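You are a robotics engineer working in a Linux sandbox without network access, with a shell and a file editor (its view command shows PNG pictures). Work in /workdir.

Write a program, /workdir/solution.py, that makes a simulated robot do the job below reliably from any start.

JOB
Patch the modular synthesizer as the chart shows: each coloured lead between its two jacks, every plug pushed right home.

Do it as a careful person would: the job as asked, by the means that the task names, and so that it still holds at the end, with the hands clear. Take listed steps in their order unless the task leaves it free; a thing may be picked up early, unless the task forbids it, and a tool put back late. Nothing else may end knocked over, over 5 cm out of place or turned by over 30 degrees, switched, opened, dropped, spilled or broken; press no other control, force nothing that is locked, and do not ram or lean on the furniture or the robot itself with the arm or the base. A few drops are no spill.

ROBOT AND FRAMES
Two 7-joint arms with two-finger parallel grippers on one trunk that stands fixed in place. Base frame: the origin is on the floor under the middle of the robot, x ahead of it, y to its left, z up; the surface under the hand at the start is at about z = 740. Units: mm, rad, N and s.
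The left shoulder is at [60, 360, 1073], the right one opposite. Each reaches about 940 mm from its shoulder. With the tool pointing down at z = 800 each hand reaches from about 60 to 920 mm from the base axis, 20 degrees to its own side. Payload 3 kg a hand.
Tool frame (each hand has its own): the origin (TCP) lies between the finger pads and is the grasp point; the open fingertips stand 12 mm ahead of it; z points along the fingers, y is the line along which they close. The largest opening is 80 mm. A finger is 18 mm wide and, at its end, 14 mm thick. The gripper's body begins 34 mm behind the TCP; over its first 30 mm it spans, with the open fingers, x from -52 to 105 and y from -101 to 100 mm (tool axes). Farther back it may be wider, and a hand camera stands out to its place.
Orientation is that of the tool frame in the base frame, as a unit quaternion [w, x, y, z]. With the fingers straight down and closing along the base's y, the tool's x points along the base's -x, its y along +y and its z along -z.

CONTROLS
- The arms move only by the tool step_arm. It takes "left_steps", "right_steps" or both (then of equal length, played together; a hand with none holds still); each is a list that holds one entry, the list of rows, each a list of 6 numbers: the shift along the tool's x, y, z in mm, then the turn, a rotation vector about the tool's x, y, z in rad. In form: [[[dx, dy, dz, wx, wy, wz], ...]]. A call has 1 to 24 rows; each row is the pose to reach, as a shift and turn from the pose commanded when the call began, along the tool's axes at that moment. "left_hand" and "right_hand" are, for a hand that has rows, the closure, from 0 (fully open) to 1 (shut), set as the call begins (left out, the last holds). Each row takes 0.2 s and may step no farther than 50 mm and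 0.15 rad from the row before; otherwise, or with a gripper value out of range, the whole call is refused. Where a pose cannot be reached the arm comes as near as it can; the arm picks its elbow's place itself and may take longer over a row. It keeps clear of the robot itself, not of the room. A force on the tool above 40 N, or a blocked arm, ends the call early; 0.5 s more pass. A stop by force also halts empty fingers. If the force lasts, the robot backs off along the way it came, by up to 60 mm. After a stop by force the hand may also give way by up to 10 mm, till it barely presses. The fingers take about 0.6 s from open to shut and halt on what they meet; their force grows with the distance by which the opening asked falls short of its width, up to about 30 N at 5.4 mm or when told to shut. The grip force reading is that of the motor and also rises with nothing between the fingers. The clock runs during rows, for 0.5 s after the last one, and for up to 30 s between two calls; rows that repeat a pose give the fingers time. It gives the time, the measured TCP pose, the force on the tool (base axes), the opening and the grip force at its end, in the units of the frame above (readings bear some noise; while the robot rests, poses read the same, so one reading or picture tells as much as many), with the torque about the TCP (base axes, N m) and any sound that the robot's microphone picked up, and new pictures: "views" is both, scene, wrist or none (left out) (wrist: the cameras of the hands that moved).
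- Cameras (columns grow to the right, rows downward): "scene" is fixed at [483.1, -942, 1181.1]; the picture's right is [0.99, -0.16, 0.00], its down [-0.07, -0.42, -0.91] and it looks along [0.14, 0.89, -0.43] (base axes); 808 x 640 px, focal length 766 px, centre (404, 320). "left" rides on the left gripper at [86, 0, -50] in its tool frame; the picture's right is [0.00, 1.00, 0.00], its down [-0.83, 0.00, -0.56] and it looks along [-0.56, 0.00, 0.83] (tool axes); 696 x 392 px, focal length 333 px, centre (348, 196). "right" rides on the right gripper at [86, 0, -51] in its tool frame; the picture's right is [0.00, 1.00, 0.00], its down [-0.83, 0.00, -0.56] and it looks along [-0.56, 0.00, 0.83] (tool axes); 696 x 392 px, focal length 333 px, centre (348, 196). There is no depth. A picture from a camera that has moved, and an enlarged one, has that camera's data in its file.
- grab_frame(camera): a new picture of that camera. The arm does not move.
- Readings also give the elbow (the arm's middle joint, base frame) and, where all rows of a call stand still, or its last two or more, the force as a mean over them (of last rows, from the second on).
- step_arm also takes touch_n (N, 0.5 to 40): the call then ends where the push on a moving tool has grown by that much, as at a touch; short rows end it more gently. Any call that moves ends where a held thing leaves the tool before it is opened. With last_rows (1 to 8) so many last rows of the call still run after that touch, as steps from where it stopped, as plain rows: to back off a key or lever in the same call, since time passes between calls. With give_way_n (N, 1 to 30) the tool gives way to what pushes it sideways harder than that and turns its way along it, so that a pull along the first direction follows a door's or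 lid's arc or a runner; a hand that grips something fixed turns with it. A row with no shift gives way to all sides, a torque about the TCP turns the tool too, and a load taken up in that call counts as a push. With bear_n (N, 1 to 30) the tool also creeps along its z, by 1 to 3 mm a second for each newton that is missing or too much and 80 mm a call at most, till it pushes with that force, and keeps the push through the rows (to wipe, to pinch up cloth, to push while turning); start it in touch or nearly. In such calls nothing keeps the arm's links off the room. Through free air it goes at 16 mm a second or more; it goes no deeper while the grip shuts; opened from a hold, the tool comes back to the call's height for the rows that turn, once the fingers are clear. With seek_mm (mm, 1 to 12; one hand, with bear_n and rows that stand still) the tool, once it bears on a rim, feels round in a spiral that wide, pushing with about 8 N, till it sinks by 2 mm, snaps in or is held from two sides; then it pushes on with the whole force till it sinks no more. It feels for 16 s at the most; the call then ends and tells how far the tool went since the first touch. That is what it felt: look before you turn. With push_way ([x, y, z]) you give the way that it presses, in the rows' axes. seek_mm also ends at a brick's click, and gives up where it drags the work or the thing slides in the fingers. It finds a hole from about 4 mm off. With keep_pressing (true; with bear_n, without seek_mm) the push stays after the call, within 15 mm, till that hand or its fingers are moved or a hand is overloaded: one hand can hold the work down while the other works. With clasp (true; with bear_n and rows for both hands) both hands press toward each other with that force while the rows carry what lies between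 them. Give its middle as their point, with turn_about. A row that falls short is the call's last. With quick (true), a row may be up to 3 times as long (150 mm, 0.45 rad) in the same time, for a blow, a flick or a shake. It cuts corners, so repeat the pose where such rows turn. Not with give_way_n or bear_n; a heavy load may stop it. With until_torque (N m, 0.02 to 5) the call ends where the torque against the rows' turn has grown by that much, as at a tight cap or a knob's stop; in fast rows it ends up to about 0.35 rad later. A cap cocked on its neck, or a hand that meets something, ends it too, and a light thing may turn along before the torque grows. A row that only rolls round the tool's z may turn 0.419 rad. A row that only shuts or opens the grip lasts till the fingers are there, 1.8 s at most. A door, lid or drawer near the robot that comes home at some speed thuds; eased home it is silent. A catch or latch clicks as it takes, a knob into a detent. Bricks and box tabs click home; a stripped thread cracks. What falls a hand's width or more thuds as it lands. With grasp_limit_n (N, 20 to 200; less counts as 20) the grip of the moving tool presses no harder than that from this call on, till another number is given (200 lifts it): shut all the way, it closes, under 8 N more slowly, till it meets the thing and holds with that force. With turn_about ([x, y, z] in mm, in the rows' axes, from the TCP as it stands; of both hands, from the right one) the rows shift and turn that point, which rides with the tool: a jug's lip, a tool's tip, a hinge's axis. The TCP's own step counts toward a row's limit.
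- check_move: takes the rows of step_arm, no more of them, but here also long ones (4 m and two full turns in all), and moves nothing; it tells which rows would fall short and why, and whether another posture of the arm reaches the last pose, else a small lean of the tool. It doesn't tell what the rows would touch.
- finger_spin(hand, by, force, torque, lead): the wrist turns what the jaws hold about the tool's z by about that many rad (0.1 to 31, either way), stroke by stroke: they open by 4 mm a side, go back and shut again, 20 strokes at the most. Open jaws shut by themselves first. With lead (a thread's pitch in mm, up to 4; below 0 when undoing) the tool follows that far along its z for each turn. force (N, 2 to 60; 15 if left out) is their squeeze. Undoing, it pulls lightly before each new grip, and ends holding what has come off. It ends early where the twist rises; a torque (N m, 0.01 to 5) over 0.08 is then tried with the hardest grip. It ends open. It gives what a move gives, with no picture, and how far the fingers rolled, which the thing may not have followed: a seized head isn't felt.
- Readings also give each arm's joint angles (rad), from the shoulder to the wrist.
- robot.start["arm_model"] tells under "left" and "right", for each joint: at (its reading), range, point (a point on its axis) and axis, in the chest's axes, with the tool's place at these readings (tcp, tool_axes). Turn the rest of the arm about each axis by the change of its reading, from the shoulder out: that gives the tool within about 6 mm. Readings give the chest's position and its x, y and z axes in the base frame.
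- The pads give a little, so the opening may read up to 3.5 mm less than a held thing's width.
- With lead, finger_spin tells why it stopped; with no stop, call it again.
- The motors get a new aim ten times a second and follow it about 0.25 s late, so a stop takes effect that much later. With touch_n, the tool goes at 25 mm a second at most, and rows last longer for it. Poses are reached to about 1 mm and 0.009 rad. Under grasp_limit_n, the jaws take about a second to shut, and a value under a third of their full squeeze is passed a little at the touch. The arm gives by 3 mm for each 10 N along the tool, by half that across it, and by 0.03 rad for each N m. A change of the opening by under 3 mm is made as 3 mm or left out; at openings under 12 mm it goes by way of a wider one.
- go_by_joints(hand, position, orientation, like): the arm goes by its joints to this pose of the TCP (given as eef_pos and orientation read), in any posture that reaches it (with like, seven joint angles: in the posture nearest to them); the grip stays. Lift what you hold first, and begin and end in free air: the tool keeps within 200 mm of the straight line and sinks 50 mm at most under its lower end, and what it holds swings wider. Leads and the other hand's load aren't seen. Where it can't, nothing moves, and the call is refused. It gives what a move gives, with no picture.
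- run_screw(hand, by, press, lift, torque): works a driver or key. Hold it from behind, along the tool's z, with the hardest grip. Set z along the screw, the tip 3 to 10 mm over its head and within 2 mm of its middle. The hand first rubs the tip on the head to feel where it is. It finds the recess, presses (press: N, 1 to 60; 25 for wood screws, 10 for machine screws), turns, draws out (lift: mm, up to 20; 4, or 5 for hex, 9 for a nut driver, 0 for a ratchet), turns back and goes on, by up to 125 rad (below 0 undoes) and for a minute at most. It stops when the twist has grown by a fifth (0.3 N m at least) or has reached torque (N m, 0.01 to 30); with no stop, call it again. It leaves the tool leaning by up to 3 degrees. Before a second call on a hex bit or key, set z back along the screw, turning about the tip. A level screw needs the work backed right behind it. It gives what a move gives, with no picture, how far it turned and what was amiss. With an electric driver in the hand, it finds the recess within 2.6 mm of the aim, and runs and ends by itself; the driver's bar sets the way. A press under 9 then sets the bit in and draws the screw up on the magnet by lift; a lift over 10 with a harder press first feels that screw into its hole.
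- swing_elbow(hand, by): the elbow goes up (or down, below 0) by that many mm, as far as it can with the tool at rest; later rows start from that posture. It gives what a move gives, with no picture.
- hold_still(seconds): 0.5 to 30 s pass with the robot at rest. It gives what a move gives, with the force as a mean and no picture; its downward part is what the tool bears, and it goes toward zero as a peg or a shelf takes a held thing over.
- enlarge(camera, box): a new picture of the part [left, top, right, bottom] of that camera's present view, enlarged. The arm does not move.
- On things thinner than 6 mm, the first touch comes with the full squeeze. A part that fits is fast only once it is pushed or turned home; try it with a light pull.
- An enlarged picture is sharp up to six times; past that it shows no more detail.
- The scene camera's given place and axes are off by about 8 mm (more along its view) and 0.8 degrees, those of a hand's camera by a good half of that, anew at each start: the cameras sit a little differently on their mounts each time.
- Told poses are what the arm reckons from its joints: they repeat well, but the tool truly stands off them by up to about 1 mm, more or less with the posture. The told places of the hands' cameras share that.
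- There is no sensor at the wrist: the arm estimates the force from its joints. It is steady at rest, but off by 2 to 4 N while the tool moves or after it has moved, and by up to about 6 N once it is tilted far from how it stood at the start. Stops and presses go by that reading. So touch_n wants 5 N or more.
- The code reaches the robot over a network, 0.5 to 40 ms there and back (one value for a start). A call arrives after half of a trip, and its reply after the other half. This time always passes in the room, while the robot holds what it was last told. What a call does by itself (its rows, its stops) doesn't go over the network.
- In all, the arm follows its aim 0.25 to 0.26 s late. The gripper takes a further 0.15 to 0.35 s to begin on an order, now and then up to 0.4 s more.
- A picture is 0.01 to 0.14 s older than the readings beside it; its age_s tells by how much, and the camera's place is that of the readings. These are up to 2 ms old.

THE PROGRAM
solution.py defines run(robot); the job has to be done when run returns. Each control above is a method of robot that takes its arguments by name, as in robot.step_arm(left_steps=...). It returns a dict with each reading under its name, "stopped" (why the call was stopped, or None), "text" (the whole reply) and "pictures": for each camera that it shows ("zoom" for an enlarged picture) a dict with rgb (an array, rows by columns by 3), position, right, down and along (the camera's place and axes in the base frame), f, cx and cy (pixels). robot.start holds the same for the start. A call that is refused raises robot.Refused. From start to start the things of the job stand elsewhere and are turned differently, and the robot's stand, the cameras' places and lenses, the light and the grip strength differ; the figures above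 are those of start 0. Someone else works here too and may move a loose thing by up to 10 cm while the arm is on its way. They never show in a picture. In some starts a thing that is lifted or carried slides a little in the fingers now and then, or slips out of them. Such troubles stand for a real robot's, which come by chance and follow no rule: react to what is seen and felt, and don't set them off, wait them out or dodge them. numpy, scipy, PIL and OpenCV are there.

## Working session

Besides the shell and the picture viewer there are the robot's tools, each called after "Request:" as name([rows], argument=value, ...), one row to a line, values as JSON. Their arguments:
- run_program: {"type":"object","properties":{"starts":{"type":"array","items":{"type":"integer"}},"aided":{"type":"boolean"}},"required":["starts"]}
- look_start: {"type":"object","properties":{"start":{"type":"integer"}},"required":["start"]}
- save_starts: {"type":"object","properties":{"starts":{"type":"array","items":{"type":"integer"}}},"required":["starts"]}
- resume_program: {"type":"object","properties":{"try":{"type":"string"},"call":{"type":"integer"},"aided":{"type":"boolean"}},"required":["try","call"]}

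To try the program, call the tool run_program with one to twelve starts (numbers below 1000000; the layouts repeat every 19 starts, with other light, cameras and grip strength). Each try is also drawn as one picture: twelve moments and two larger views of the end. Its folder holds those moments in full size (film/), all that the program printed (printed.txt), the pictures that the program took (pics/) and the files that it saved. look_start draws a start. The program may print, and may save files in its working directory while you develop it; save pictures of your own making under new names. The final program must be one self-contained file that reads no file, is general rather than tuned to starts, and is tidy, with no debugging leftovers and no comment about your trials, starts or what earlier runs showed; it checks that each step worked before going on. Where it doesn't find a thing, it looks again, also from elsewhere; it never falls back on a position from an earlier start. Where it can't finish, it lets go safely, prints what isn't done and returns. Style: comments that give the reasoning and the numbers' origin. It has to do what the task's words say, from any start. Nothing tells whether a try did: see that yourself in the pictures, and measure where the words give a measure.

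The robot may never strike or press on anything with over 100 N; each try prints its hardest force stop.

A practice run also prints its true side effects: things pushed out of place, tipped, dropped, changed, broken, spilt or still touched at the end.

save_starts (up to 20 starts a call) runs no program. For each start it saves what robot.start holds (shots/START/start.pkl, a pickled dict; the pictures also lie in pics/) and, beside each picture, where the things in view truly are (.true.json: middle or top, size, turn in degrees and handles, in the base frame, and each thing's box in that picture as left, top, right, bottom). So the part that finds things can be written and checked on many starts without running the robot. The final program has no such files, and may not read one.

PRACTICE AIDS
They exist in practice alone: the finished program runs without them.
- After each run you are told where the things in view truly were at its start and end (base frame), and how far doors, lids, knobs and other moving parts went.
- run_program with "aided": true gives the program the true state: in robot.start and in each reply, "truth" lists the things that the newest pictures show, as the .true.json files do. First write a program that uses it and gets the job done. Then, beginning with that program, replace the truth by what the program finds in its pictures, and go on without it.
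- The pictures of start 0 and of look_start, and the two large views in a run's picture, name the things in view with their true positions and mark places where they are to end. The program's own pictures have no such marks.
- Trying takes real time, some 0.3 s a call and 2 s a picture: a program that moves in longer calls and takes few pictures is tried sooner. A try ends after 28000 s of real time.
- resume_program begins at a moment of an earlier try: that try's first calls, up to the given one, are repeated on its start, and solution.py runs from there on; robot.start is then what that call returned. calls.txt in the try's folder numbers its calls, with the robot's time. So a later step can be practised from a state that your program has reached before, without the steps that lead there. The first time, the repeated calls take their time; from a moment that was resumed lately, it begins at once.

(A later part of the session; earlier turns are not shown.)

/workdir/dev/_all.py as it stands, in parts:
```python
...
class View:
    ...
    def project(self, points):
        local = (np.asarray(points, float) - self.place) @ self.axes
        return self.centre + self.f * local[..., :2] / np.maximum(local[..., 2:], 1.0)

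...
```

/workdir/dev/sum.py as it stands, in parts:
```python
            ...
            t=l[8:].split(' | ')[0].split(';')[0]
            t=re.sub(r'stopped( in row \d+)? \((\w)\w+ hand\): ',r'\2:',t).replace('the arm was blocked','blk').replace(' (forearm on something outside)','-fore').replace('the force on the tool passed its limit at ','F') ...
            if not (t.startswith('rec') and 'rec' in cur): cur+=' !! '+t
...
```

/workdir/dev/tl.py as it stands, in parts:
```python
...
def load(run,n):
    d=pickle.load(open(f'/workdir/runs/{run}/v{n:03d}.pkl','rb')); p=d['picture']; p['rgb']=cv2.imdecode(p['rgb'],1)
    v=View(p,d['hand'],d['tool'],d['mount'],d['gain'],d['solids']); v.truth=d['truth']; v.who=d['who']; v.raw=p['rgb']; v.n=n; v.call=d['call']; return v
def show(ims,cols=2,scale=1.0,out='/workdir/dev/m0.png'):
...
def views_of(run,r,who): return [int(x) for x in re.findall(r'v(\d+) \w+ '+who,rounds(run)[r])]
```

View /workdir/dev/m0.png

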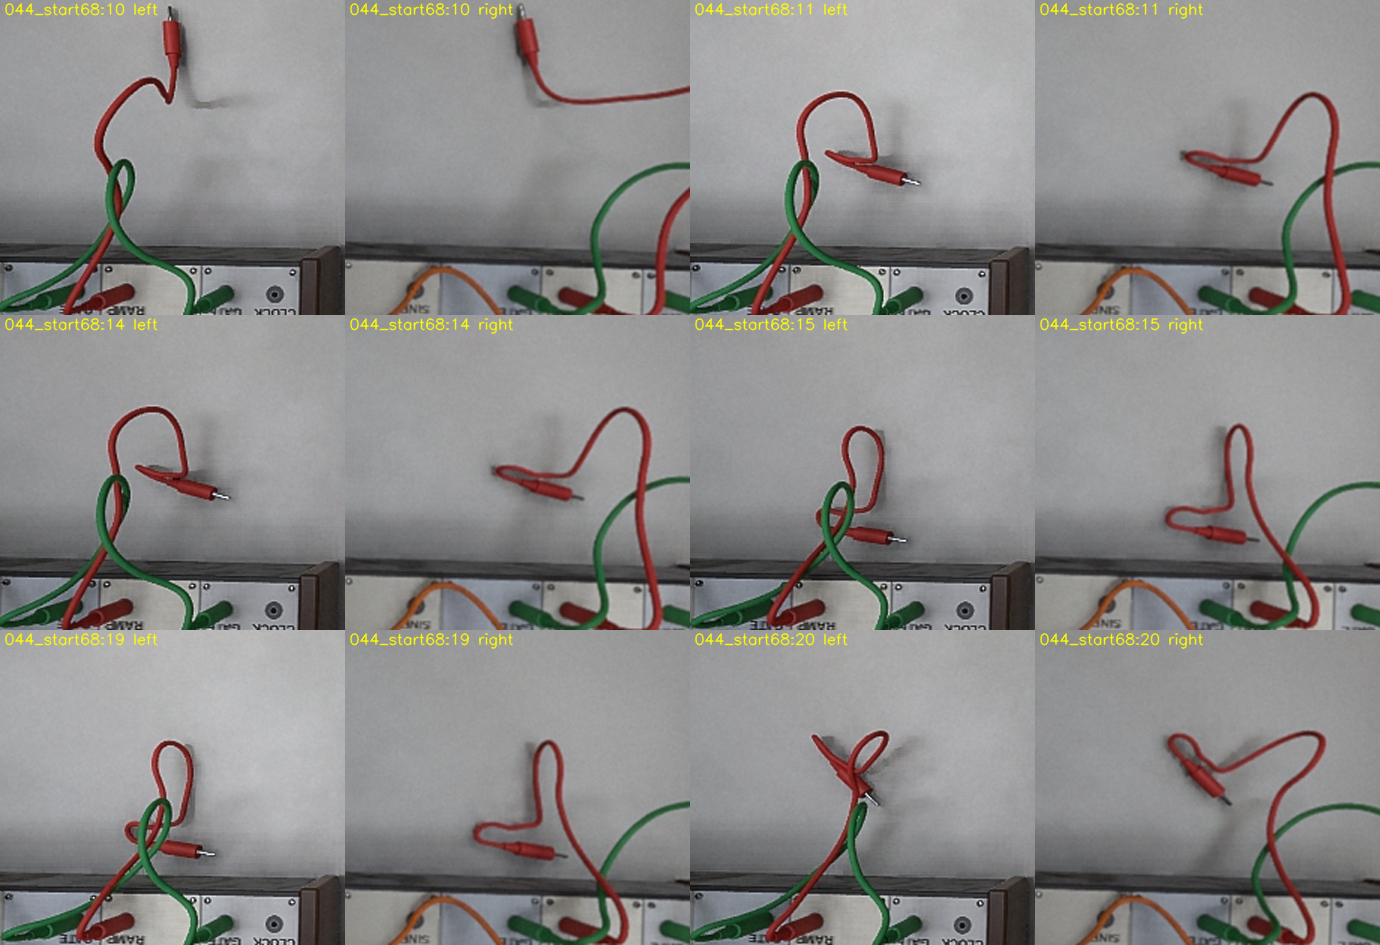

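```bash
cd /workdir; sed -n '/^def sight_jacks/,/^def calibrate/p;/^def track_panel/,$p' src/c_panel.py; sed -n '/def shows/,/def sample/p' src/b_view.py; for a in "34 7 9" "76 8 11" "35 3 5"; do set -- $a; echo "== $1"; awk "/^== round $2 /,/^== round $3 /" runs/044_start$1/log.txt | grep -E "ROUND|TROUBLE|pull_up|pull_level|take|swing" | sed 's/stopped in row//; s/the force on the tool//; s/t=[0-9.]* //' | cut -c1-200; done
```

```text
def sight_jacks(view, panel):
    """The jacks that a view shows near their expected places, as (indices, pixels)."""
    low, high = panel.jacks.min(0) - 30, panel.jacks.max(0) + 30
    rings = find_rings(view, panel.z, (low[0], high[0]), (low[1], high[1]))
    misses, indices = cKDTree(panel.jacks).query(rings)
    fits = [(i, fit_ring(view, ring)) for ring, miss, i in zip(rings, misses, indices) if miss < 15]
    fits = [(i, view.project(ring)) for i, ring in fits if ring is not None]
    return [i for i, _ in fits], np.array([pixel for _, pixel in fits])


def calibrate(views, panel):
def track_panel(views, panel, known):
    """Where the panel is now, found by sliding its known plan over the views.

    It may have gone 130 mm and turned 30 degrees: the task says that things are moved by up to 100.
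    """
    reach, rim = 65, 30  # pixels; the rim gives the plan room to turn
    seen, known = panel_plan(views, panel, 2 * (reach + rim)), np.pad(known, rim)
    pivot = (rim + CASE_Y / 2, rim - CASE_X[0] / 2)
    yaws = np.arange(-60, 61) / 2
    turned = [cv2.warpAffine(known, cv2.getRotationMatrix2D(pivot, yaw, 1), known.shape[::-1])
              for yaw in yaws]
    scores = np.array([cv2.matchTemplate(seen, plan, cv2.TM_CCORR) for plan in turned])
    scores /= (known ** 2).sum()
    # A score is the share of the plan that is seen again; chance alone gives a few hundredths.
    unmoved = scores[59:62, reach - 1:reach + 2, reach - 1:reach + 2].max()
    if scores.max() < max(0.08, 1.4 * unmoved):
        return panel
    yaw, *shift = np.unravel_index(scores.argmax(), scores.shape)
    return Panel(panel.place([*2 * np.subtract(shift, reach), 0]), panel.yaw + yaws[yaw])
    def shows(self, points):
        """Which points are in the picture and not behind one of the solids (the hands)."""
        shown = self.inside(points, 3)
        for place, axes, low, high in self.solids:
            eye = (self.place - place) @ axes
            way = (points - place) @ axes - eye
            way = np.where(np.abs(way) < 1e-6, 1e-6, way)
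            near, far = np.sort([(low - eye) / way, (high - eye) / way], axis=0)
            shown &= np.maximum(near.max(-1), 0.1) > np.minimum(far.min(-1), 1.0)
        return shown

    def sample(self, image, points, outside=0.0):
== 34
ROUND yellow anchor None jack None ('left', array([497.2, 327.1, 746.4]), 144, 0, True) pinned True
    c435 take L p=[497.3 327.4 752.5] F=[0.6 0.7 2.3] op=10.4 q=[-0.1  0.4  0.1  2.5 -0.2  0.2 -0.4] ey=366 {'left_hand': 1.0}  
    c444 pull_level L p=[497.2 326.8 767.1] F=[ 1.6 -1.6 -0.6] op=10.4 q=[-0.1  0.4  0.1  2.6 -0.2  0.2 -0.4] ey=367   
    c445 pull_level L p=[490.6 335.1 766.6] F=[1.6 0.3 1. ] op=10.4 q=[-0.1  0.4  0.1  2.6 -0.2  0.2 -0.4] ey=371 {'touch_n': 11}   3 (left hand):  changed by as much as was asked; the commanded pose 
TROUBLE the yellow lead is caught under the case
ROUND yellow anchor None jack None ('left', array([512.9, 325.3, 746.6]), 160, 0, True) pinned True
    c471 take L p=[513.7 325.3 752.5] F=[-0.1  0.4  2.9] op=6.1 q=[-0.2  0.5  0.2  2.5 -0.5  0.2  0.1] ey=392 {'left_hand': 1.0}  
    c475 pull_up L p=[544.2 302.  770.7] F=[-1.5  0.9 -0.2] op=6.1 q=[-0.2  0.5  0.3  2.4 -0.4  0.3  0.1] ey=386   
    c476 pull_up L p=[579.1 274.9 792.8] F=[ 0.   1.9 -1.2] op=6.1 q=[ 0.9  0.8 -0.9  2.4 -1.  -0.5 -0.4] ey=199   
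    c477 pull_up L p=[594.  263.6 800.3] F=[ 0.1  2.2 -1.2] op=6.1 q=[ 0.7  0.7 -0.5  2.5 -0.  -0.6 -1.9] ey=224   
TROUBLE the left hand fell short of its goal
== 76
ROUND yellow anchor None jack 3 ('left', array([505. , 211.2, 746.5]), 177, 0, True) pinned True
    c457 take L p=[505.1 211.4 752.4] F=[ 1.  -0.5 -0.7] op=9.9 q=[ 0.1  0.5  0.1  2.4 -0.3  0.2  0.5] ey=321 {'left_hand': 1.0}  
    c466 pull_level L p=[505.8 211.2 765.8] F=[ 7.3 -1.1 -6.7] op=9.9 q=[ 0.1  0.4  0.2  2.5 -0.3  0.3  0.5] ey=324   
    c467 pull_level L p=[493.9 204.8 767.3] F=[ 0.1 -0.9 -1. ] op=9.9 q=[ 0.1  0.4  0.2  2.5 -0.3  0.2  0.5] ey=321 {'touch_n': 11}   3 (left hand):  changed by as much as was asked; the commanded pos
TROUBLE the yellow lead is caught under the case
ROUND yellow anchor None jack 3 ('left', array([502.5, 248. , 746.5]), -179, 0, True) pinned True
    c493 take L p=[502.5 247.6 753.7] F=[ 1.1 -0.3 -0.6] op=9.9 q=[-0.1  0.5  0.2  2.5 -0.5  0.2  0.7] ey=359 {'left_hand': 1.0}  
    c507 pull_level L p=[501.7 247.4 766.9] F=[ 0.7 -1.8 -1.9] op=9.9 q=[-0.1  0.4  0.3  2.5 -0.5  0.3  0.6] ey=361   
    c508 pull_level L p=[293.6 119.6 768. ] F=[ 2.  -0.4 -1.4] op=9.9 q=[ 0.6  0.3  0.1  2.8 -0.6  0.   1.3] ey=266 {'touch_n': 11}   15 (left hand):  changed by as much as was asked; the commanded po
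TROUBLE the yellow lead is caught under the case
ROUND yellow anchor None jack None ('left', array([520.7, 243.5, 748.4]), 133, 0, True) pinned True
    c534 take L p=[520.2 243.5 752.5] F=[ 1.6 -0.7  0.3] op=6.2 q=[-0.1  0.5  0.3  2.4 -0.5  0.3 -0.2] ey=365 {'left_hand': 1.0}  
    c538 pull_up L p=[527.  229.3 771.3] F=[ 0.8  0.3 -1.7] op=6.2 q=[-0.1  0.5  0.3  2.4 -0.5  0.3 -0.2] ey=362   
    c539 pull_up L p=[541.8 196.7 813.5] F=[ 3.2 -0.8  0.2] op=6.2 q=[ 0.6  0.4 -0.2  2.4 -2.5  0.6 -0.2] ey=264   
    c540 pull_up L p=[541.6 196.5 896.1] F=[ 3.4 -1.3 -0.3] op=6.2 q=[ 0.6  0.1 -0.2  2.5 -2.4  0.5 -0.4] ey=307   
    c541 pull_up L p=[542.1 196.3 980. ] F=[2.6 0.7 0.1] op=6.2 q=[ 0.6 -0.1 -0.2  2.5 -2.1  0.4 -0.7] ey=349   
    c542 pull_up L p=[ 542.   196.5 1063.3] F=[ 2.9 -0.2  1.2] op=6.0 q=[ 0.5 -0.3 -0.2  2.6 -1.8  0.4 -1.1] ey=380   
    c543 pull_up L p=[ 542.1  196.1 1145. ] F=[2.2 0.6 0.2] op=6.0 q=[ 0.6 -0.4 -0.2  2.5 -1.4  0.4 -1.6] ey=409   
== 35
ROUND green anchor None jack 1 ('right', array([ 426. , -203.8,  745.9]), 158, 0, True) pinned True
    c184 take R p=[ 424.4 -202.7  752.5] F=[-0.5 -0.4  0.1] op=10.0 q=[ 0.   0.4  0.2  2.6 -0.7  0.1  1.3] ey=-335 {'right_hand': 1.0}  
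    c192 pull_level R p=[ 424.9 -203.5  766.4] F=[ 2.9 -1.2 -2.1] op=10.0 q=[-0.   0.4  0.3  2.7 -0.6  0.2  1.3] ey=-341   
    c193 pull_level R p=[ 419.6 -197.5  766.6] F=[-1.2  0.6 -0.7] op=10.0 q=[-0.   0.4  0.3  2.7 -0.6  0.2  1.3] ey=-338 {'touch_n': 11}   2 (right hand):  changed by as much as was asked; the command
TROUBLE the green lead is caught under the case
ROUND green anchor None jack None ('right', array([ 453.1, -219.8,  746.6]), 151, 0, True) pinned True
    c219 take R p=[ 453.6 -219.2  752.3] F=[-0.4 -1.2  1.2] op=5.7 q=[-0.   0.4  0.2  2.6 -0.6  0.2  1.3] ey=-344 {'right_hand': 1.0}  
    c223 pull_up R p=[ 475.4 -224.8  770.5] F=[-1.1 -1.1 -1.5] op=5.7 q=[-0.1  0.4  0.3  2.5 -0.5  0.2  1.2] ey=-355   
    c224 pull_up R p=[ 502.5 -229.9  791. ] F=[-0.9 -0.8 -1.9] op=5.7 q=[ 0.3  0.4 -0.1  2.4 -2.   0.2  1. ] ey=-314   
    c225 pull_up R p=[ 529.1 -236.7  812.7] F=[-1.2 -0.4 -1.2] op=5.7 q=[ 0.6  0.3 -0.2  2.5 -2.4  0.7 -0.2] ey=-278   
    c226 pull_up R p=[ 528.9 -236.8  896.2] F=[  1.6  -2.2 -10.6] op=5.7 q=[ 0.5  0.1 -0.2  2.6 -2.3  0.6 -0.4] ey=-321   
    c227 pull_up R p=[ 528.  -235.9  979. ] F=[ 0.8 -1.  -2.2] op=5.9 q=[ 0.5 -0.2 -0.2  2.6 -2.   0.5 -0.8] ey=-361   
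    c228 pull_up R p=[ 529.1 -236.3 1062.4] F=[ 0.2 -0.6 -2.2] op=5.9 q=[ 0.5 -0.4 -0.2  2.6 -1.7  0.5 -1.2] ey=-394   
    c229 pull_up R p=[ 529.  -237.4 1144.6] F=[-0.8 -0.8 -3.2] op=5.7 q=[ 0.5 -0.5 -0.2  2.6 -1.4  0.5 -1.5] ey=-419   
```

```bash
cd /workdir/dev; python3 - <<'E'
from rp import *
ims=[]
for run,r,k,pt in (('044_start34',7,0,(580,290)),('044_start34',8,0,(580,290)),('044_start34',11,0,(580,290)),('044_start76',8,0,(560,220)),('044_start76',9,0,(560,220)),('044_start76',10,0,(560,220)),('044_start35',3,1,(520,-250)),('044_start35',4,1,(520,-250))):
    v=load(run,views_of(run,r,'survey')[k])
    u=v.project(np.array([*pt,742.])).astype(int)
    sl=np.s_[max(u[1]-130,0):u[1]+110,u[0]-110:u[0]+110]
    im=cv2.resize(np.clip(v.rgb[sl],0,255).astype(np.uint8),None,fx=1.6,fy=1.6); cv2.putText(im,f'{run} {r}',(4,14),0,.45,(255,255,0),1,cv2.LINE_AA); ims.append(im)
show(ims,4)
E
```

```text
(no output)
```

View /workdir/dev/m0.png

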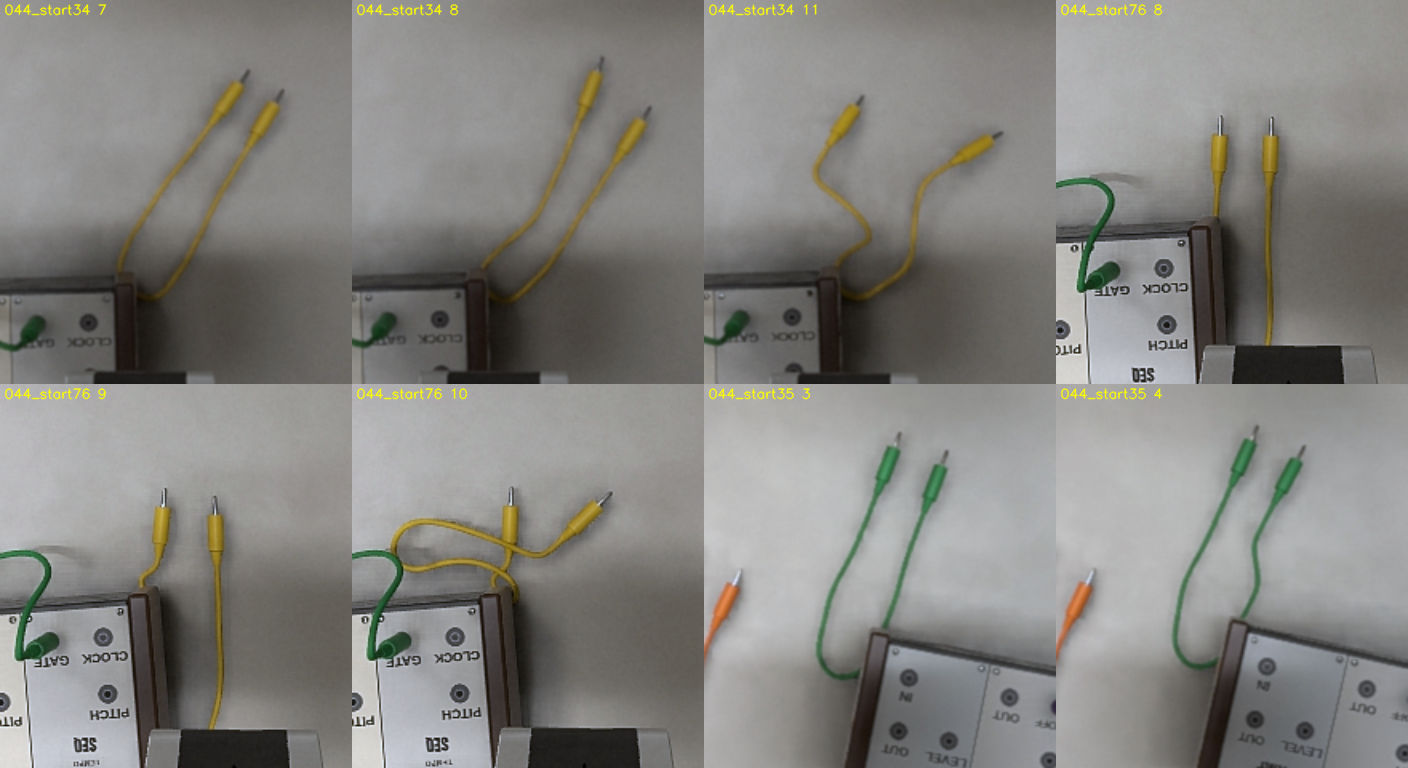

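```bash
cd /workdir; ls; wc -l src/*; cat dev/build.sh; diff -r src dev/src_044 && echo same
```

```text
__pycache__
dev
pics
runs
shots
solution.py
src
start0
    87 src/a_head.py
    95 src/b_view.py
   172 src/c_panel.py
    67 src/d_chart.py
   186 src/e_plug.py
   275 src/f_hands.py
   140 src/g_scene.py
  1014 src/h_job.py
  2036 total
#!/bin/bash
# build.sh [extra files]: solution.py = src + extras; with no extras the log lines are stripped
cd /workdir
if [ $# -eq 0 ]; then cat src/[a-z]_*.py | grep -v '^ *\(log\|snap\)(' > solution.py
else cat src/[a-z]_*.py > solution.py; for f in "$@"; do cat dev/$f.py >> solution.py; done; fi
python3 -m py_compile solution.py && wc -l solution.py
same
```

```bash
cd /workdir; sed -n 1,480p src/h_job.py
```

```text
# ---------------------------------------------------------------------------- the job

# The giver's fingers, 18 mm wide, cover this much of a plug's body; the inserter's tips stop
# 4.5 mm short of them, which is more than the two arms' errors together.
GIVER_COVER, FINGER_GAP = 8.5, 4.5
OFFER_TILT = 40.0  # of the offered plug from the vertical: both wrists stay well inside their range
TAKE_LEAN = 10.0  # of the inserter from the plug's axis: keeps its camera off the giver's body
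HANG = 345.0  # over the table, a lead held by one plug hangs free
TAUT = CORD_LENGTH + 4  # a cord gives 3 mm to the newton; this draws it straight with about 2 N
GIVER_SKEWS = (0, 15, -15, 30, -30)  # with more, the plug would end up too far along the pads
HOLD_SKEWS = (0, 20, -20, 40, -40, 55, -55, 68, -68)  # the last takes nearly the full opening
ROUNDS, TRIES_PER_LEAD = 70, 14


def stray(inserter, curl):
    """By how many degrees a lead's second plug comes to lie off the line along which it is trailed.

    The cord keeps about half of the bend in which it lay, and handing it over twists it a little.
    """
    return 12 * SIDE[inserter] - 20 * curl


class Job:
    def __init__(self, robot):
        self.arms = Arms(robot)
        self.panel = self.plan = self.chart = self.scene = None
        self.seated = set()  # the jacks that have their plug
        self.colour = self.holder = self.grasp = None  # the lead in work, who has it, from where
        self.freed = set()  # the leads that have been lifted, and so are not under the case
        self.caught = set()  # the leads that did not come out from under it at a level pull
        self.kinked = set()  # the leads that are to be straightened before they are plugged in
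        self.tries = dict.fromkeys(HUES, 0)  # rounds spent on each lead; two do it
        self.curl = dict.fromkeys(HUES, 0)  # to which side each lead was bent when it was taken up
        self.tight = set()  # the jacks whose plugs would not come out again
        self.missed = []  # the grasps that led to nothing since the last that did
        self.relaid = 0  # how often a lead was laid anew since the last plug went in
        self.chance = np.random.default_rng(0)
        self.doubt = False  # whether a plug that counts as in may not be
        self.checked = False  # whether the last look at the plugs found them all home

    # ------------------------------------------------------------------------ looking

    def look_from(self, place, yaw, lean, panel=None):
        """Both hands look from one pose, mirrored, if they reach it; yaw turns them outward."""
        origin, axes = (panel.origin, panel.axes) if panel else (np.zeros(3), np.eye(3))
        goals = {hand: (origin + axes @ np.multiply(place, [1, SIDE[hand], 1]),
                        axes @ upright(-SIDE[hand] * yaw, lean)) for hand in HANDS}
        goals = {hand: goals[hand] for hand in HANDS
                 if self.arms.spare_reach(hand, *goals[hand]) > 0}
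        if goals:
            self.arms.move(goals, 230, opening=0)  # shut fingers hide least
        return [self.arms.look(hand) for hand in goals]

    def find_panel(self):
        """Find the jacks' pattern, then fit it and the cameras' mounts from nearer by."""
        arms, z = self.arms, TABLE_Z + CASE_HEIGHT
        rings = np.empty((0, 3))
        for place, lean in (((680, 200, 1030), 34), ((660, 150, 980), 10), ((540, 150, 980), 25),
                            ((720, 250, 980), 10)):
            for view in self.look_from(place, 0, lean):
                arms.gain[view.hand] = arms.gain[view.hand] * white_balance(view.rgb)
                rings = np.vstack([rings, find_rings(view, z, (400, 950), (-450, 450))])
            panel = match_panel(rings, z)
            if panel:
                break
        else:
            raise Trouble("the synthesizer was not found")
        # Different turns and leans are what tell a camera's mounting error from the panel's place.
        views = [view for pose in (((-40, 160, 110), 0, -10), ((10, 160, 130), 0, 30),
                                   ((10, 160, 120), 85, 10), ((10, 160, 140), 170, 30),
                                   ((30, 170, 110), 170, -5))
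                 for view in self.look_from(*pose, panel)]
        for _ in range(2):  # with the mounts roughly known, rings farther off are recognised too
            panel, mounts, misfit = calibrate(views, panel)
        if misfit > 0.5:  # pixels
            raise Trouble("the pictures of the panel do not agree")
        self.panel, self.plan, arms.mount = panel, panel_plan(views, panel), mounts

    def find_chart(self):
        """Read the chart: a reading with every colour stands, any other must come out twice."""
        readings = []
        # The chart leans on a stand behind the case; leaning back, the cameras look ahead at it.
        for place, lean in (((-130, 160, 390), -22), ((-130, 200, 330), -30),
                            ((-60, 150, 350), -15)):
            for view in self.look_from(place, 5, lean, self.panel):
                tiles = [self.arms.enlarge(view.hand, (column, 225), 278)
                         for column in (170, 348, 526)]
                chart = read_chart(tiles)
                if chart and (len(chart) == len(HUES) or chart in readings):
                    self.chart = chart
                    return
                readings.append(chart)
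        raise Trouble("the chart could not be read")

    def survey(self, colours):
        """Look over the table, from more and more places until each lead has shown a plug."""
        arms, views = self.arms, []
        x = np.clip(self.panel.origin[0] - 50, 560, 680)
        for number, pose in enumerate((((x, 260, 1050), 0, 34), ((620, 260, 1050), 0, 0),
                                       ((440, 160, 1050), 0, 34), ((640, 330, 1000), 80, 25))):
            views += self.look_from(*pose)
            if number == 0:
                self.panel = track_panel(views, self.panel, self.plan)
                if self.scene is None:
                    arms.wall = find_wall(views[0], self.panel.table)
            begun = [colour for colour in self.chart if self.anchor(colour) is not None]
            self.scene = Scene(views, self.panel, begun)
            shown = [len(self.scene.plugs(colour)) for colour in colours]
            wanted = [len(self.open_jacks(colour)) if number == 0 else 1 for colour in colours]
            if np.all(np.array(shown) >= wanted):
                break

    # ------------------------------------------------------------------------ planning

    def open_jacks(self, colour):
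        return [jack for jack in self.chart[colour] if jack not in self.seated]

    def anchor(self, colour):
        """The jack that holds one plug of this lead, or None."""
        return next((jack for jack in self.chart[colour] if jack in self.seated), None)

    def pinned(self, colour):
        return colour not in self.freed and self.scene.meets_case(colour)

    def whim(self, colour):
        """A random cost for a lead that resists, so that one vain choice is not made for ever."""
        return self.chance.random() * np.clip(self.tries[colour] - 2, 0, 3)

    def clear(self, place, axes, gap=7):
        """Whether a hand on the table keeps off the wall, the case and the plugs that are in."""
        panel = self.panel
        if place[1] > self.arms.wall - 125:  # the forearm bulges that far
            return False
        if place[2] > panel.z and panel.distance(place) < 0:
            return panel.local(place)[0] < KNOBS_X - 30
        points = place + UNDERSIDE @ axes.T
        low = points[points[:, 2] < panel.z + BODY + SLEEVE + 10]
        to_plugs = np.linalg.norm((low[:, None] - panel.jacks[list(self.seated)])[..., :2], axis=2)
        return (np.all(panel.distance(points[points[:, 2] < panel.z + 7]) > gap)
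                and np.all(to_plugs > gap + BODY_RADIUS))

    def has_room(self, hand, place, axes):
        """Whether a hand gets to a pose in front of the case, clear of trunk and other hand."""
        return (place[0] > 280 and SIDE[hand] * place[1] > -150 and self.clear(place, axes)
                and self.arms.spare_reach(hand, place, axes) > 0)

    def winds(self, grasp):
        """Whether the wrist would have to straighten a plugged-in lead by turning it further round.

        Its cord would then wind about the fingers.
        """
        bend = wrap(heading(grasp.facing * grasp.way) - 180 - self.panel.yaw) + grasp.skew
        twist = self.arms.attitude(grasp.hand, grasp.place, grasp.axes)[1] - self.panel.yaw
        return not -90 < SIDE[grasp.hand] * (bend - twist) < 270

    def grasp_cost(self, colour, grasp):
        """The lower the better; infinite if the hand can't get there.

        Costs are scaled so that 2.5 is worth the extra round that laying a lead anew takes.
        """
        hand, place, axes = grasp.hand, grasp.place, grasp.axes
        if (min(self.arms.spare_reach(hand, place + rise * UP, axes) for rise in (0, 80)) < 5
                or not self.clear(place, axes)
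                or (self.anchor(colour) is not None and self.winds(grasp))):
            return np.inf
        crowded = np.clip(6 - self.scene.room(colour, grasp.footprint()), 0, 4)
        crowded += 6 * self.scene.in_own_way(colour, grasp)
        missed = sum(np.linalg.norm(grasp.point - other.point) < 30 and grasp.back == other.back
                     for other in self.missed)
        cramped = max(place[1] - self.arms.wall + 180, -SIDE[hand] * place[1] - 60, 0)
        return abs(grasp.skew) / 20 + crowded + 3 * missed + cramped / 100

    def insertion_axes(self, hand, jack, cord_heading, way, spare=0):
        """How the hand best stands over a jack with the plug upright, or None if it can't.

        The cord leaves the fingers on the side away from the camera and should point to where the
        rest of the lead is. way is the plug's axis in the tool.
        """
        sine = np.cross(way, UP)
        lean = from_rotvec(unit(sine) * np.arcsin(np.linalg.norm(sine)))
        place = self.panel.jacks[jack] + 25 * UP
        best = (np.inf, None)
        for yaw in range(-180, 180, 10):
            axes = upright(yaw) @ lean
            off = abs(self.arms.attitude(hand, place, axes)[1] - cord_heading)
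            if self.arms.spare_reach(hand, place, axes) > spare and off < best[0]:
                best = (off, axes)
        return best[1]

    def cord_heading(self, hand, jack, anchor):
        """Where a plug's cord should point: to the robot, or just in front of the other plug."""
        if anchor is None:
            return -SIDE[hand] * 180
        toward = heading(self.panel.jacks[anchor] - self.panel.jacks[jack])
        return toward + 30 * np.sign(toward)

    def best_way(self, colour, plugs, jacks, anchor):
        """The cheapest (cost, grasp, jack) that brings one of the plugs into one of the jacks."""
        best = (np.inf, None, None)
        for inserter, jack in itertools.product(HANDS, jacks):
            # The plug sits aslant in the hand, which adds reach; count on 7 of the 10 degrees.
            ways = [turn("y", -lean)[:, 2] for lean in (0, 7)]
            tight, too_far = (self.insertion_axes(inserter, jack, 0, way, 5) is None
                              for way in ways)
            if too_far:
                continue
            # Working from the inserter's own side across, the cord trails behind its hand. And
            # from the front row, a first plug leaves more cord to reach the open table.
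            other, = set(self.chart[colour]) - {jack}
            outward = SIDE[inserter] * (JACK_XY[jack, 1] - JACK_XY[other, 1]) > 0
            awkward = (1.5 * tight + 0.5 * (outward != (anchor is None)) + 0.5 * self.whim(colour)
                       + 0.3 * (anchor is None and JACK_XY[jack, 0] > 0))
            for plug, skew in itertools.product(plugs, GIVER_SKEWS):
                floor = self.panel.floor(plug.front)
                grasp = PlugGrasp(OTHER[inserter], plug, GIVER_COVER - 9, 1, skew, floor)
                cost = self.grasp_cost(colour, grasp) + awkward + 1 - plug.match
                if anchor is None:
                    cost += abs(stray(inserter, self.scene.curl(colour, plug))) / 40
                best = min(best, (cost, grasp, jack), key=lambda way: way[0])
        return best

    def best_hold(self, colour):
        """The cheapest (cost, grasp) that gets hold of the lead at all, by plug or by cord."""
        grasps = [PlugGrasp(hand, plug, BODY / 2, facing, skew, self.panel.floor(plug.front))
                  for plug in self.scene.plugs(colour) for hand in HANDS for facing in (1, -1)
                  for skew in HOLD_SKEWS]
        best = min(((self.grasp_cost(colour, grasp), grasp) for grasp in grasps),
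                   key=lambda hold: hold[0], default=(np.inf, None))
        plugs, anchored = self.scene.plugs(colour), self.anchor(colour) is not None
        if best[0] < 2 or (anchored and not plugs):
            return best
        on_table, on_panel = self.scene.on_table[colour], self.scene.on_panel[colour]
        for points in [on_table] if anchored else [on_table, on_panel]:
            for point in points[::len(points) // 60 + 1]:
                stretch, floor = cord_near(points, point), self.panel.floor(point)
                end = min(plugs, key=lambda plug: np.linalg.norm(plug.middle - point), default=None)
                to_end = np.linalg.norm(end.middle - point) if end else 70
                if not stretch or to_end < 30 or (anchored and to_end > 107):
                    continue
                # Held by its middle, a lead would come down with its plugs side by side.
                awkward = 2 + abs(to_end - 70) / 50 + 2 * (floor > self.panel.table)
                for hand, sign, skew in itertools.product(HANDS, (1, -1), HOLD_SKEWS):
                    grasp = CordGrasp(hand, stretch[0], sign * stretch[1], skew, floor, end)
                    if abs(skew) / 20 + awkward < best[0]:
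                        best = min(best, (self.grasp_cost(colour, grasp) + awkward, grasp),
                                   key=lambda hold: hold[0])
        return best

    def best_sleeve(self, colour):
        """The cheapest (cost, grasp) round a sleeve. The inner leg leaves the case at its front."""
        grasps = [PlugGrasp(hand, plug, BODY + SLEEVE + 0.5, 1, skew, self.panel.table)
                  for plug in self.scene.plugs(colour) for hand in HANDS for skew in GIVER_SKEWS]
        costs = [self.grasp_cost(colour, grasp) + self.whim(colour)
                 + (abs(self.panel.local(grasp.point)[1]) - CASE_Y) / 10 for grasp in grasps]
        return min(zip(costs, grasps), key=lambda hold: hold[0], default=(np.inf, None))

    def landing(self, colour, anchor, hold=None):
        """The best place for a lead's loose plug while its other plug is in the jack anchor.

        There a giver can get it and, if given, the grasp hold can lay it down.
        """
        other, = set(self.chart[colour]) - {anchor}
        best = (np.inf, None)
        for angle in np.arange(-40, 41, 10) + 180 + self.panel.yaw:
            # The cord goes 50 mm up from the plug and 130 down, which leaves this much to lie flat.
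            front = self.panel.jacks[anchor] + (215 if hold else 195) * level(angle)
            way = level(angle if hold else angle - 23 * self.curl[colour])
            plug = Plug(at_height(front, self.panel.table + BODY_RADIUS), way)
            line = plug.front - np.arange(-40, 61, 10)[:, None] * way
            cost = (min(self.best_way(colour, [plug], [other], anchor)[0], 9) + self.whim(colour)
                    + abs(angle - 180 - self.panel.yaw) / 25 - self.scene.room(colour, line) / 10
                    + max(TABLE_FRONT - front[0], 0) / 10)
            if hold:
                cost += min(self.grasp_cost(colour, hold.moved_to(plug, 0)), 20)
            best = min(best, (cost, plug), key=lambda landing: landing[0])
        return best[1]

    def choose(self, colours):
        """The lead to do next, with (grasp, jack); jack is None if it must be laid anew first.

        Loops hang forward over the front row, so that row is filled first. A lead that lies on the
        panel or under the case goes before all, and one with another lead across its plugs waits.
        """
        plans = []
        for colour in colours:
            anchor = self.anchor(colour)
            cost, grasp, jack = self.best_way(colour, self.scene.plugs(colour),
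                                              self.open_jacks(colour), anchor)
            if grasp and anchor is not None:
                # Nearer than this, the cord lies coiled and would fold up in the hand-over.
                cost += 3 * (np.linalg.norm((grasp.point - self.panel.jacks[anchor])[:2]) < 150)
            if cost > 2.5:
                hold_cost, hold = self.best_hold(colour)
                hold_cost += 2 * self.relaid
                if hold_cost + 2.5 < cost:
                    cost, grasp, jack = hold_cost + 0.5, hold, None
            if colour in self.caught and self.pinned(colour):
                sleeve_cost, sleeve = self.best_sleeve(colour)
                if sleeve_cost < 15:
                    cost, grasp, jack = 0, sleeve, None
            if (cost > 8 or len(self.missed) > 3) and anchor not in (None, *self.tight):
                grasp = None
            cost += 1.5 * sum(JACK_XY[jack, 0] > 0 for jack in self.chart[colour])
            cost += 0.7 * max(self.tries[colour] - 2, 0)
            cost -= 6 * self.scene.lies_on_panel(colour) + 3 * self.pinned(colour)
            plans.append((cost, colour, grasp, jack))
        return min(plans, key=lambda plan: plan[0])[1:]

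    # ------------------------------------------------------------------------ picking up

    def park(self, hand):
        """Get an empty hand out of the other's way."""
        place = np.array([430, min(self.arms.wall - 170, 440) if hand == "left" else -470, 1150])
        if np.linalg.norm(self.arms.pose(hand)[0] - place) > 20:
            self.arms.unwind(hand, place, upright(0, 10))

    def rise(self, hand, z):
        """Straight up out of whatever is round the fingers, then on to the height z.

        A tall loop can hook over the box on the hand's back, and would then lift the case.
        """
        arms = self.arms
        arms.go(hand, arms.pose(hand)[0] + 45 * UP, speed=90)
        for _ in range(4):
            goal = arms.within_reach(hand, at_height(arms.pose(hand)[0], z))
            if not arms.go(hand, goal, speed=25, touch_n=7):
                return
            log("NOTE hooked")
            place, axes = arms.pose(hand)
            place = at_height(place, max(place[2] - 35, self.panel.z + 60))
            arms.go(hand, place, speed=80)
            arms.go(hand, arms.within_reach(hand, place + 45 * at_height(axes[:, 0], 0)), speed=60)
        raise Trouble(f"the {hand} hand is caught in a lead")

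    def aim(self, colour, grasp):
        """Look from both sides of the grasp and correct it: the lead may have been moved since."""
        arms, hand, views = self.arms, grasp.hand, []
        for side in (-35, 35):
            place = grasp.place + 70 * UP + side * grasp.axes[:, 1]
            arms.go(hand, arms.within_reach(hand, place, grasp.axes), grasp.axes,
                    opening=grasp.opening)
            views.append(arms.look(hand))
        # Seen from nearer by, the lead may call for a little more or less skew.
        skews = [grasp.skew] + [skew for skew in (GIVER_SKEWS if grasp.giving else HOLD_SKEWS)
                                if 0 < abs(skew - grasp.skew) <= 20]
        if grasp.plug:
            plug = locate_plug(views, colour, grasp.plug, grasp.floor)
            options = [grasp.moved_to(plug, skew) for skew in skews if plug]
            log("    aimed", plug and (plug.front, plug.way * 57, round(plug.match, 2), grasp.hovers))
        else:
            points = [view.on_plane(np.argwhere(view.mask(colour))[:, ::-1], grasp.point[2])
                      for view in views]
            stretch = cord_near(np.vstack(points), grasp.point)
            options = [CordGrasp(hand, stretch[0], grasp.way, skew, grasp.floor, grasp.end)
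                       for skew in skews if stretch]
        if not options:
            raise Trouble(f"the {colour} lead is not where it was")
        for option in options:
            pose = option.place, option.axes
            if self.clear(*pose, 3) and arms.spare_reach(hand, *pose) > -15:
                return option
        raise Trouble(f"the {colour} lead is too close to the case")

    def straddle(self, colour, grasp):
        """Bring the open fingers down, one on each side of the lead.

        If one of them lands on something, as on the lead's other plug, they come down in front of
        the pin instead and slide back along the plug, which pushes its neighbour away.
        """
        arms, hand = self.arms, grasp.hand
        past_pin = grasp.back + PIN + 9 + 8 if grasp.plug else None  # half a finger, and 8 to spare
        for run_up in (0, past_pin, past_pin + 25) if grasp.plug else (0,):
            grasp = self.aim(colour, grasp)
            place = grasp.place + (run_up and run_up * unit(at_height(grasp.plug.way, 0)))
            if not self.clear(place, grasp.axes, 3):
                break
            arms.go(hand, place + 45 * UP, grasp.axes, speed=110, opening=grasp.opening)
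            arms.go(hand, place + 15 * UP, speed=80)
            arms.touch_down(hand, place + 1.5 * grasp.hovers * UP)
            z = arms.pose(hand)[0][2]
            if z < place[2] + 2.4:  # on a cord it would be 4 mm
                if run_up:
                    arms.go(hand, at_height(place, z + 1.2), speed=25)
                    arms.go(hand, at_height(grasp.place, z + 1.2), speed=30)
                return grasp
        raise Trouble(f"the fingers find no room beside the {colour} lead")

    def take(self, colour, grasp):
        """Shut the fingers on a lead that lies below the hand. Returns the grasp made."""
        grasp = self.straddle(colour, grasp)
        width = self.arms.grip(grasp.hand, 0)
        if not (8.5 if grasp.plug and not grasp.by_sleeve else 0.7) < width < 12.5:
            self.arms.grip(grasp.hand, grasp.opening)
            raise Trouble(f"the fingers closed to {width:.1f} mm, which is not the {colour} lead")
        return grasp

    def pick(self, colour, grasp):
        """Take hold of a lead, and lift it unless its other plug is in. Returns the grasp made."""
        arms, hand = self.arms, grasp.hand
        self.park(OTHER[hand])
        arms.go(hand, grasp.place + 190 * UP, grasp.axes)  # over the loops that stand on the panel
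        self.missed.append(grasp)
        grasp = self.take(colour, grasp)
        self.holder, self.grasp = hand, grasp
        if self.pinned(colour) and grasp.floor < self.panel.z - 10:
            self.draw_out(colour, grasp)
        self.freed.add(colour)
        if self.anchor(colour) is None:
            self.lift(hand)
        return grasp

    def holding_spot(self, hand, beside):
        """Where a hand can press the case down, 200 mm clear of the other, which is at beside.

        That is behind the jacks or between their rows, on a seam of the 68 mm modules.
        """
        panel = self.panel
        for x, y in itertools.product((65, 18), (0, 68, 136)):
            spot = panel.place([x, SIDE[hand] * y, FINGERTIP])
            if (SIDE[hand] * (spot[1] - beside[1]) > 200
                    and self.arms.spare_reach(hand, spot, upright(panel.yaw)) > 10
                    and all(np.linalg.norm(spot - panel.jacks[jack]) > 34 for jack in self.seated)):
                return spot
        return None

    def hold_case(self, hand, spot, force):
        """Press the case down with this force; with none, stand just over it lest it rise far."""
        arms, axes = self.arms, upright(self.panel.yaw)
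        if np.linalg.norm(arms.pose(hand)[0] - spot) > 30:
            arms.go(hand, arms.within_reach(hand, spot + 150 * UP, axes), axes, opening=14)
        if not force:
            arms.go(hand, spot + 7 * UP, speed=25, touch_n=6)  # the front edge can then rise 20
            return
        for _ in range(3):
            arms.go(hand, spot + 12 * UP, speed=90)
            unloaded = arms.force(hand)
            arms.touch_down(hand, spot)
            arms.press(hand, force, 6, unloaded)
            if arms.force(hand)[2] > unloaded[2] + 0.6 * force:
                return
        raise Trouble("the case could not be held down")

    def way_out(self, grasp):
        """Where to pull a lead to from under the case: low, and along its plug lest it slip."""
        hand, start = grasp.hand, grasp.place + 14 * UP  # over the other leads' plugs
        away = heading(grasp.way) if grasp.plug and grasp.way[0] < 0 else 180
        best = (-np.inf, start)
        for swerve in (0, 15, -15, 30, -30, 50, -50):
            # Pulled by one end, a loop 130 mm deep needs twice that.
            for length in range(20, 261, 20):
                place = start + length * level(away + swerve)
                if not (self.clear(place, grasp.axes) and place[0] > 260
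                        and min(SIDE[hand] * start[1] - 20, 40) < SIDE[hand] * place[1] < 520
                        and self.arms.spare_reach(hand, place, grasp.axes) > -30):
                    break
                best = max(best, (length - abs(swerve), place), key=lambda pull: pull[0])
        return best[1]

    def pull_level(self, grasp, spot):
        """Draw a lead out along the table, the case held down. Returns whether it came."""
        arms, hand = self.arms, grasp.hand
        unloaded, out, jolted = arms.force(hand), self.way_out(grasp), True
        # With over 11 N, the plug would slip or the case be dragged along.
        goals = [(grasp.place + 14 * UP, {}), (out, {"touch_n": 11}), (self.above(hand, out), {})]
        for _ in range(7):
            # The case rolls on the cord; 14 N is nearly three times what that drags it with.
            if spot is not None and jolted:
                self.hold_case(OTHER[hand], spot, 14)
            # It also rocks on the cord, and a jolt to the other hand ends both pull and hold.
            jolted = arms.go(hand, goals[0][0], speed=100, pressing=True, **goals[0][1])
            if jolted and hand in arms.state["stopped"]:
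                break
            goals = goals if jolted else goals[1:]
            if not goals:
                return arms.force(hand)[2] > unloaded[2] - 7
        return False

    def pull_up(self, grasp, spot):
```

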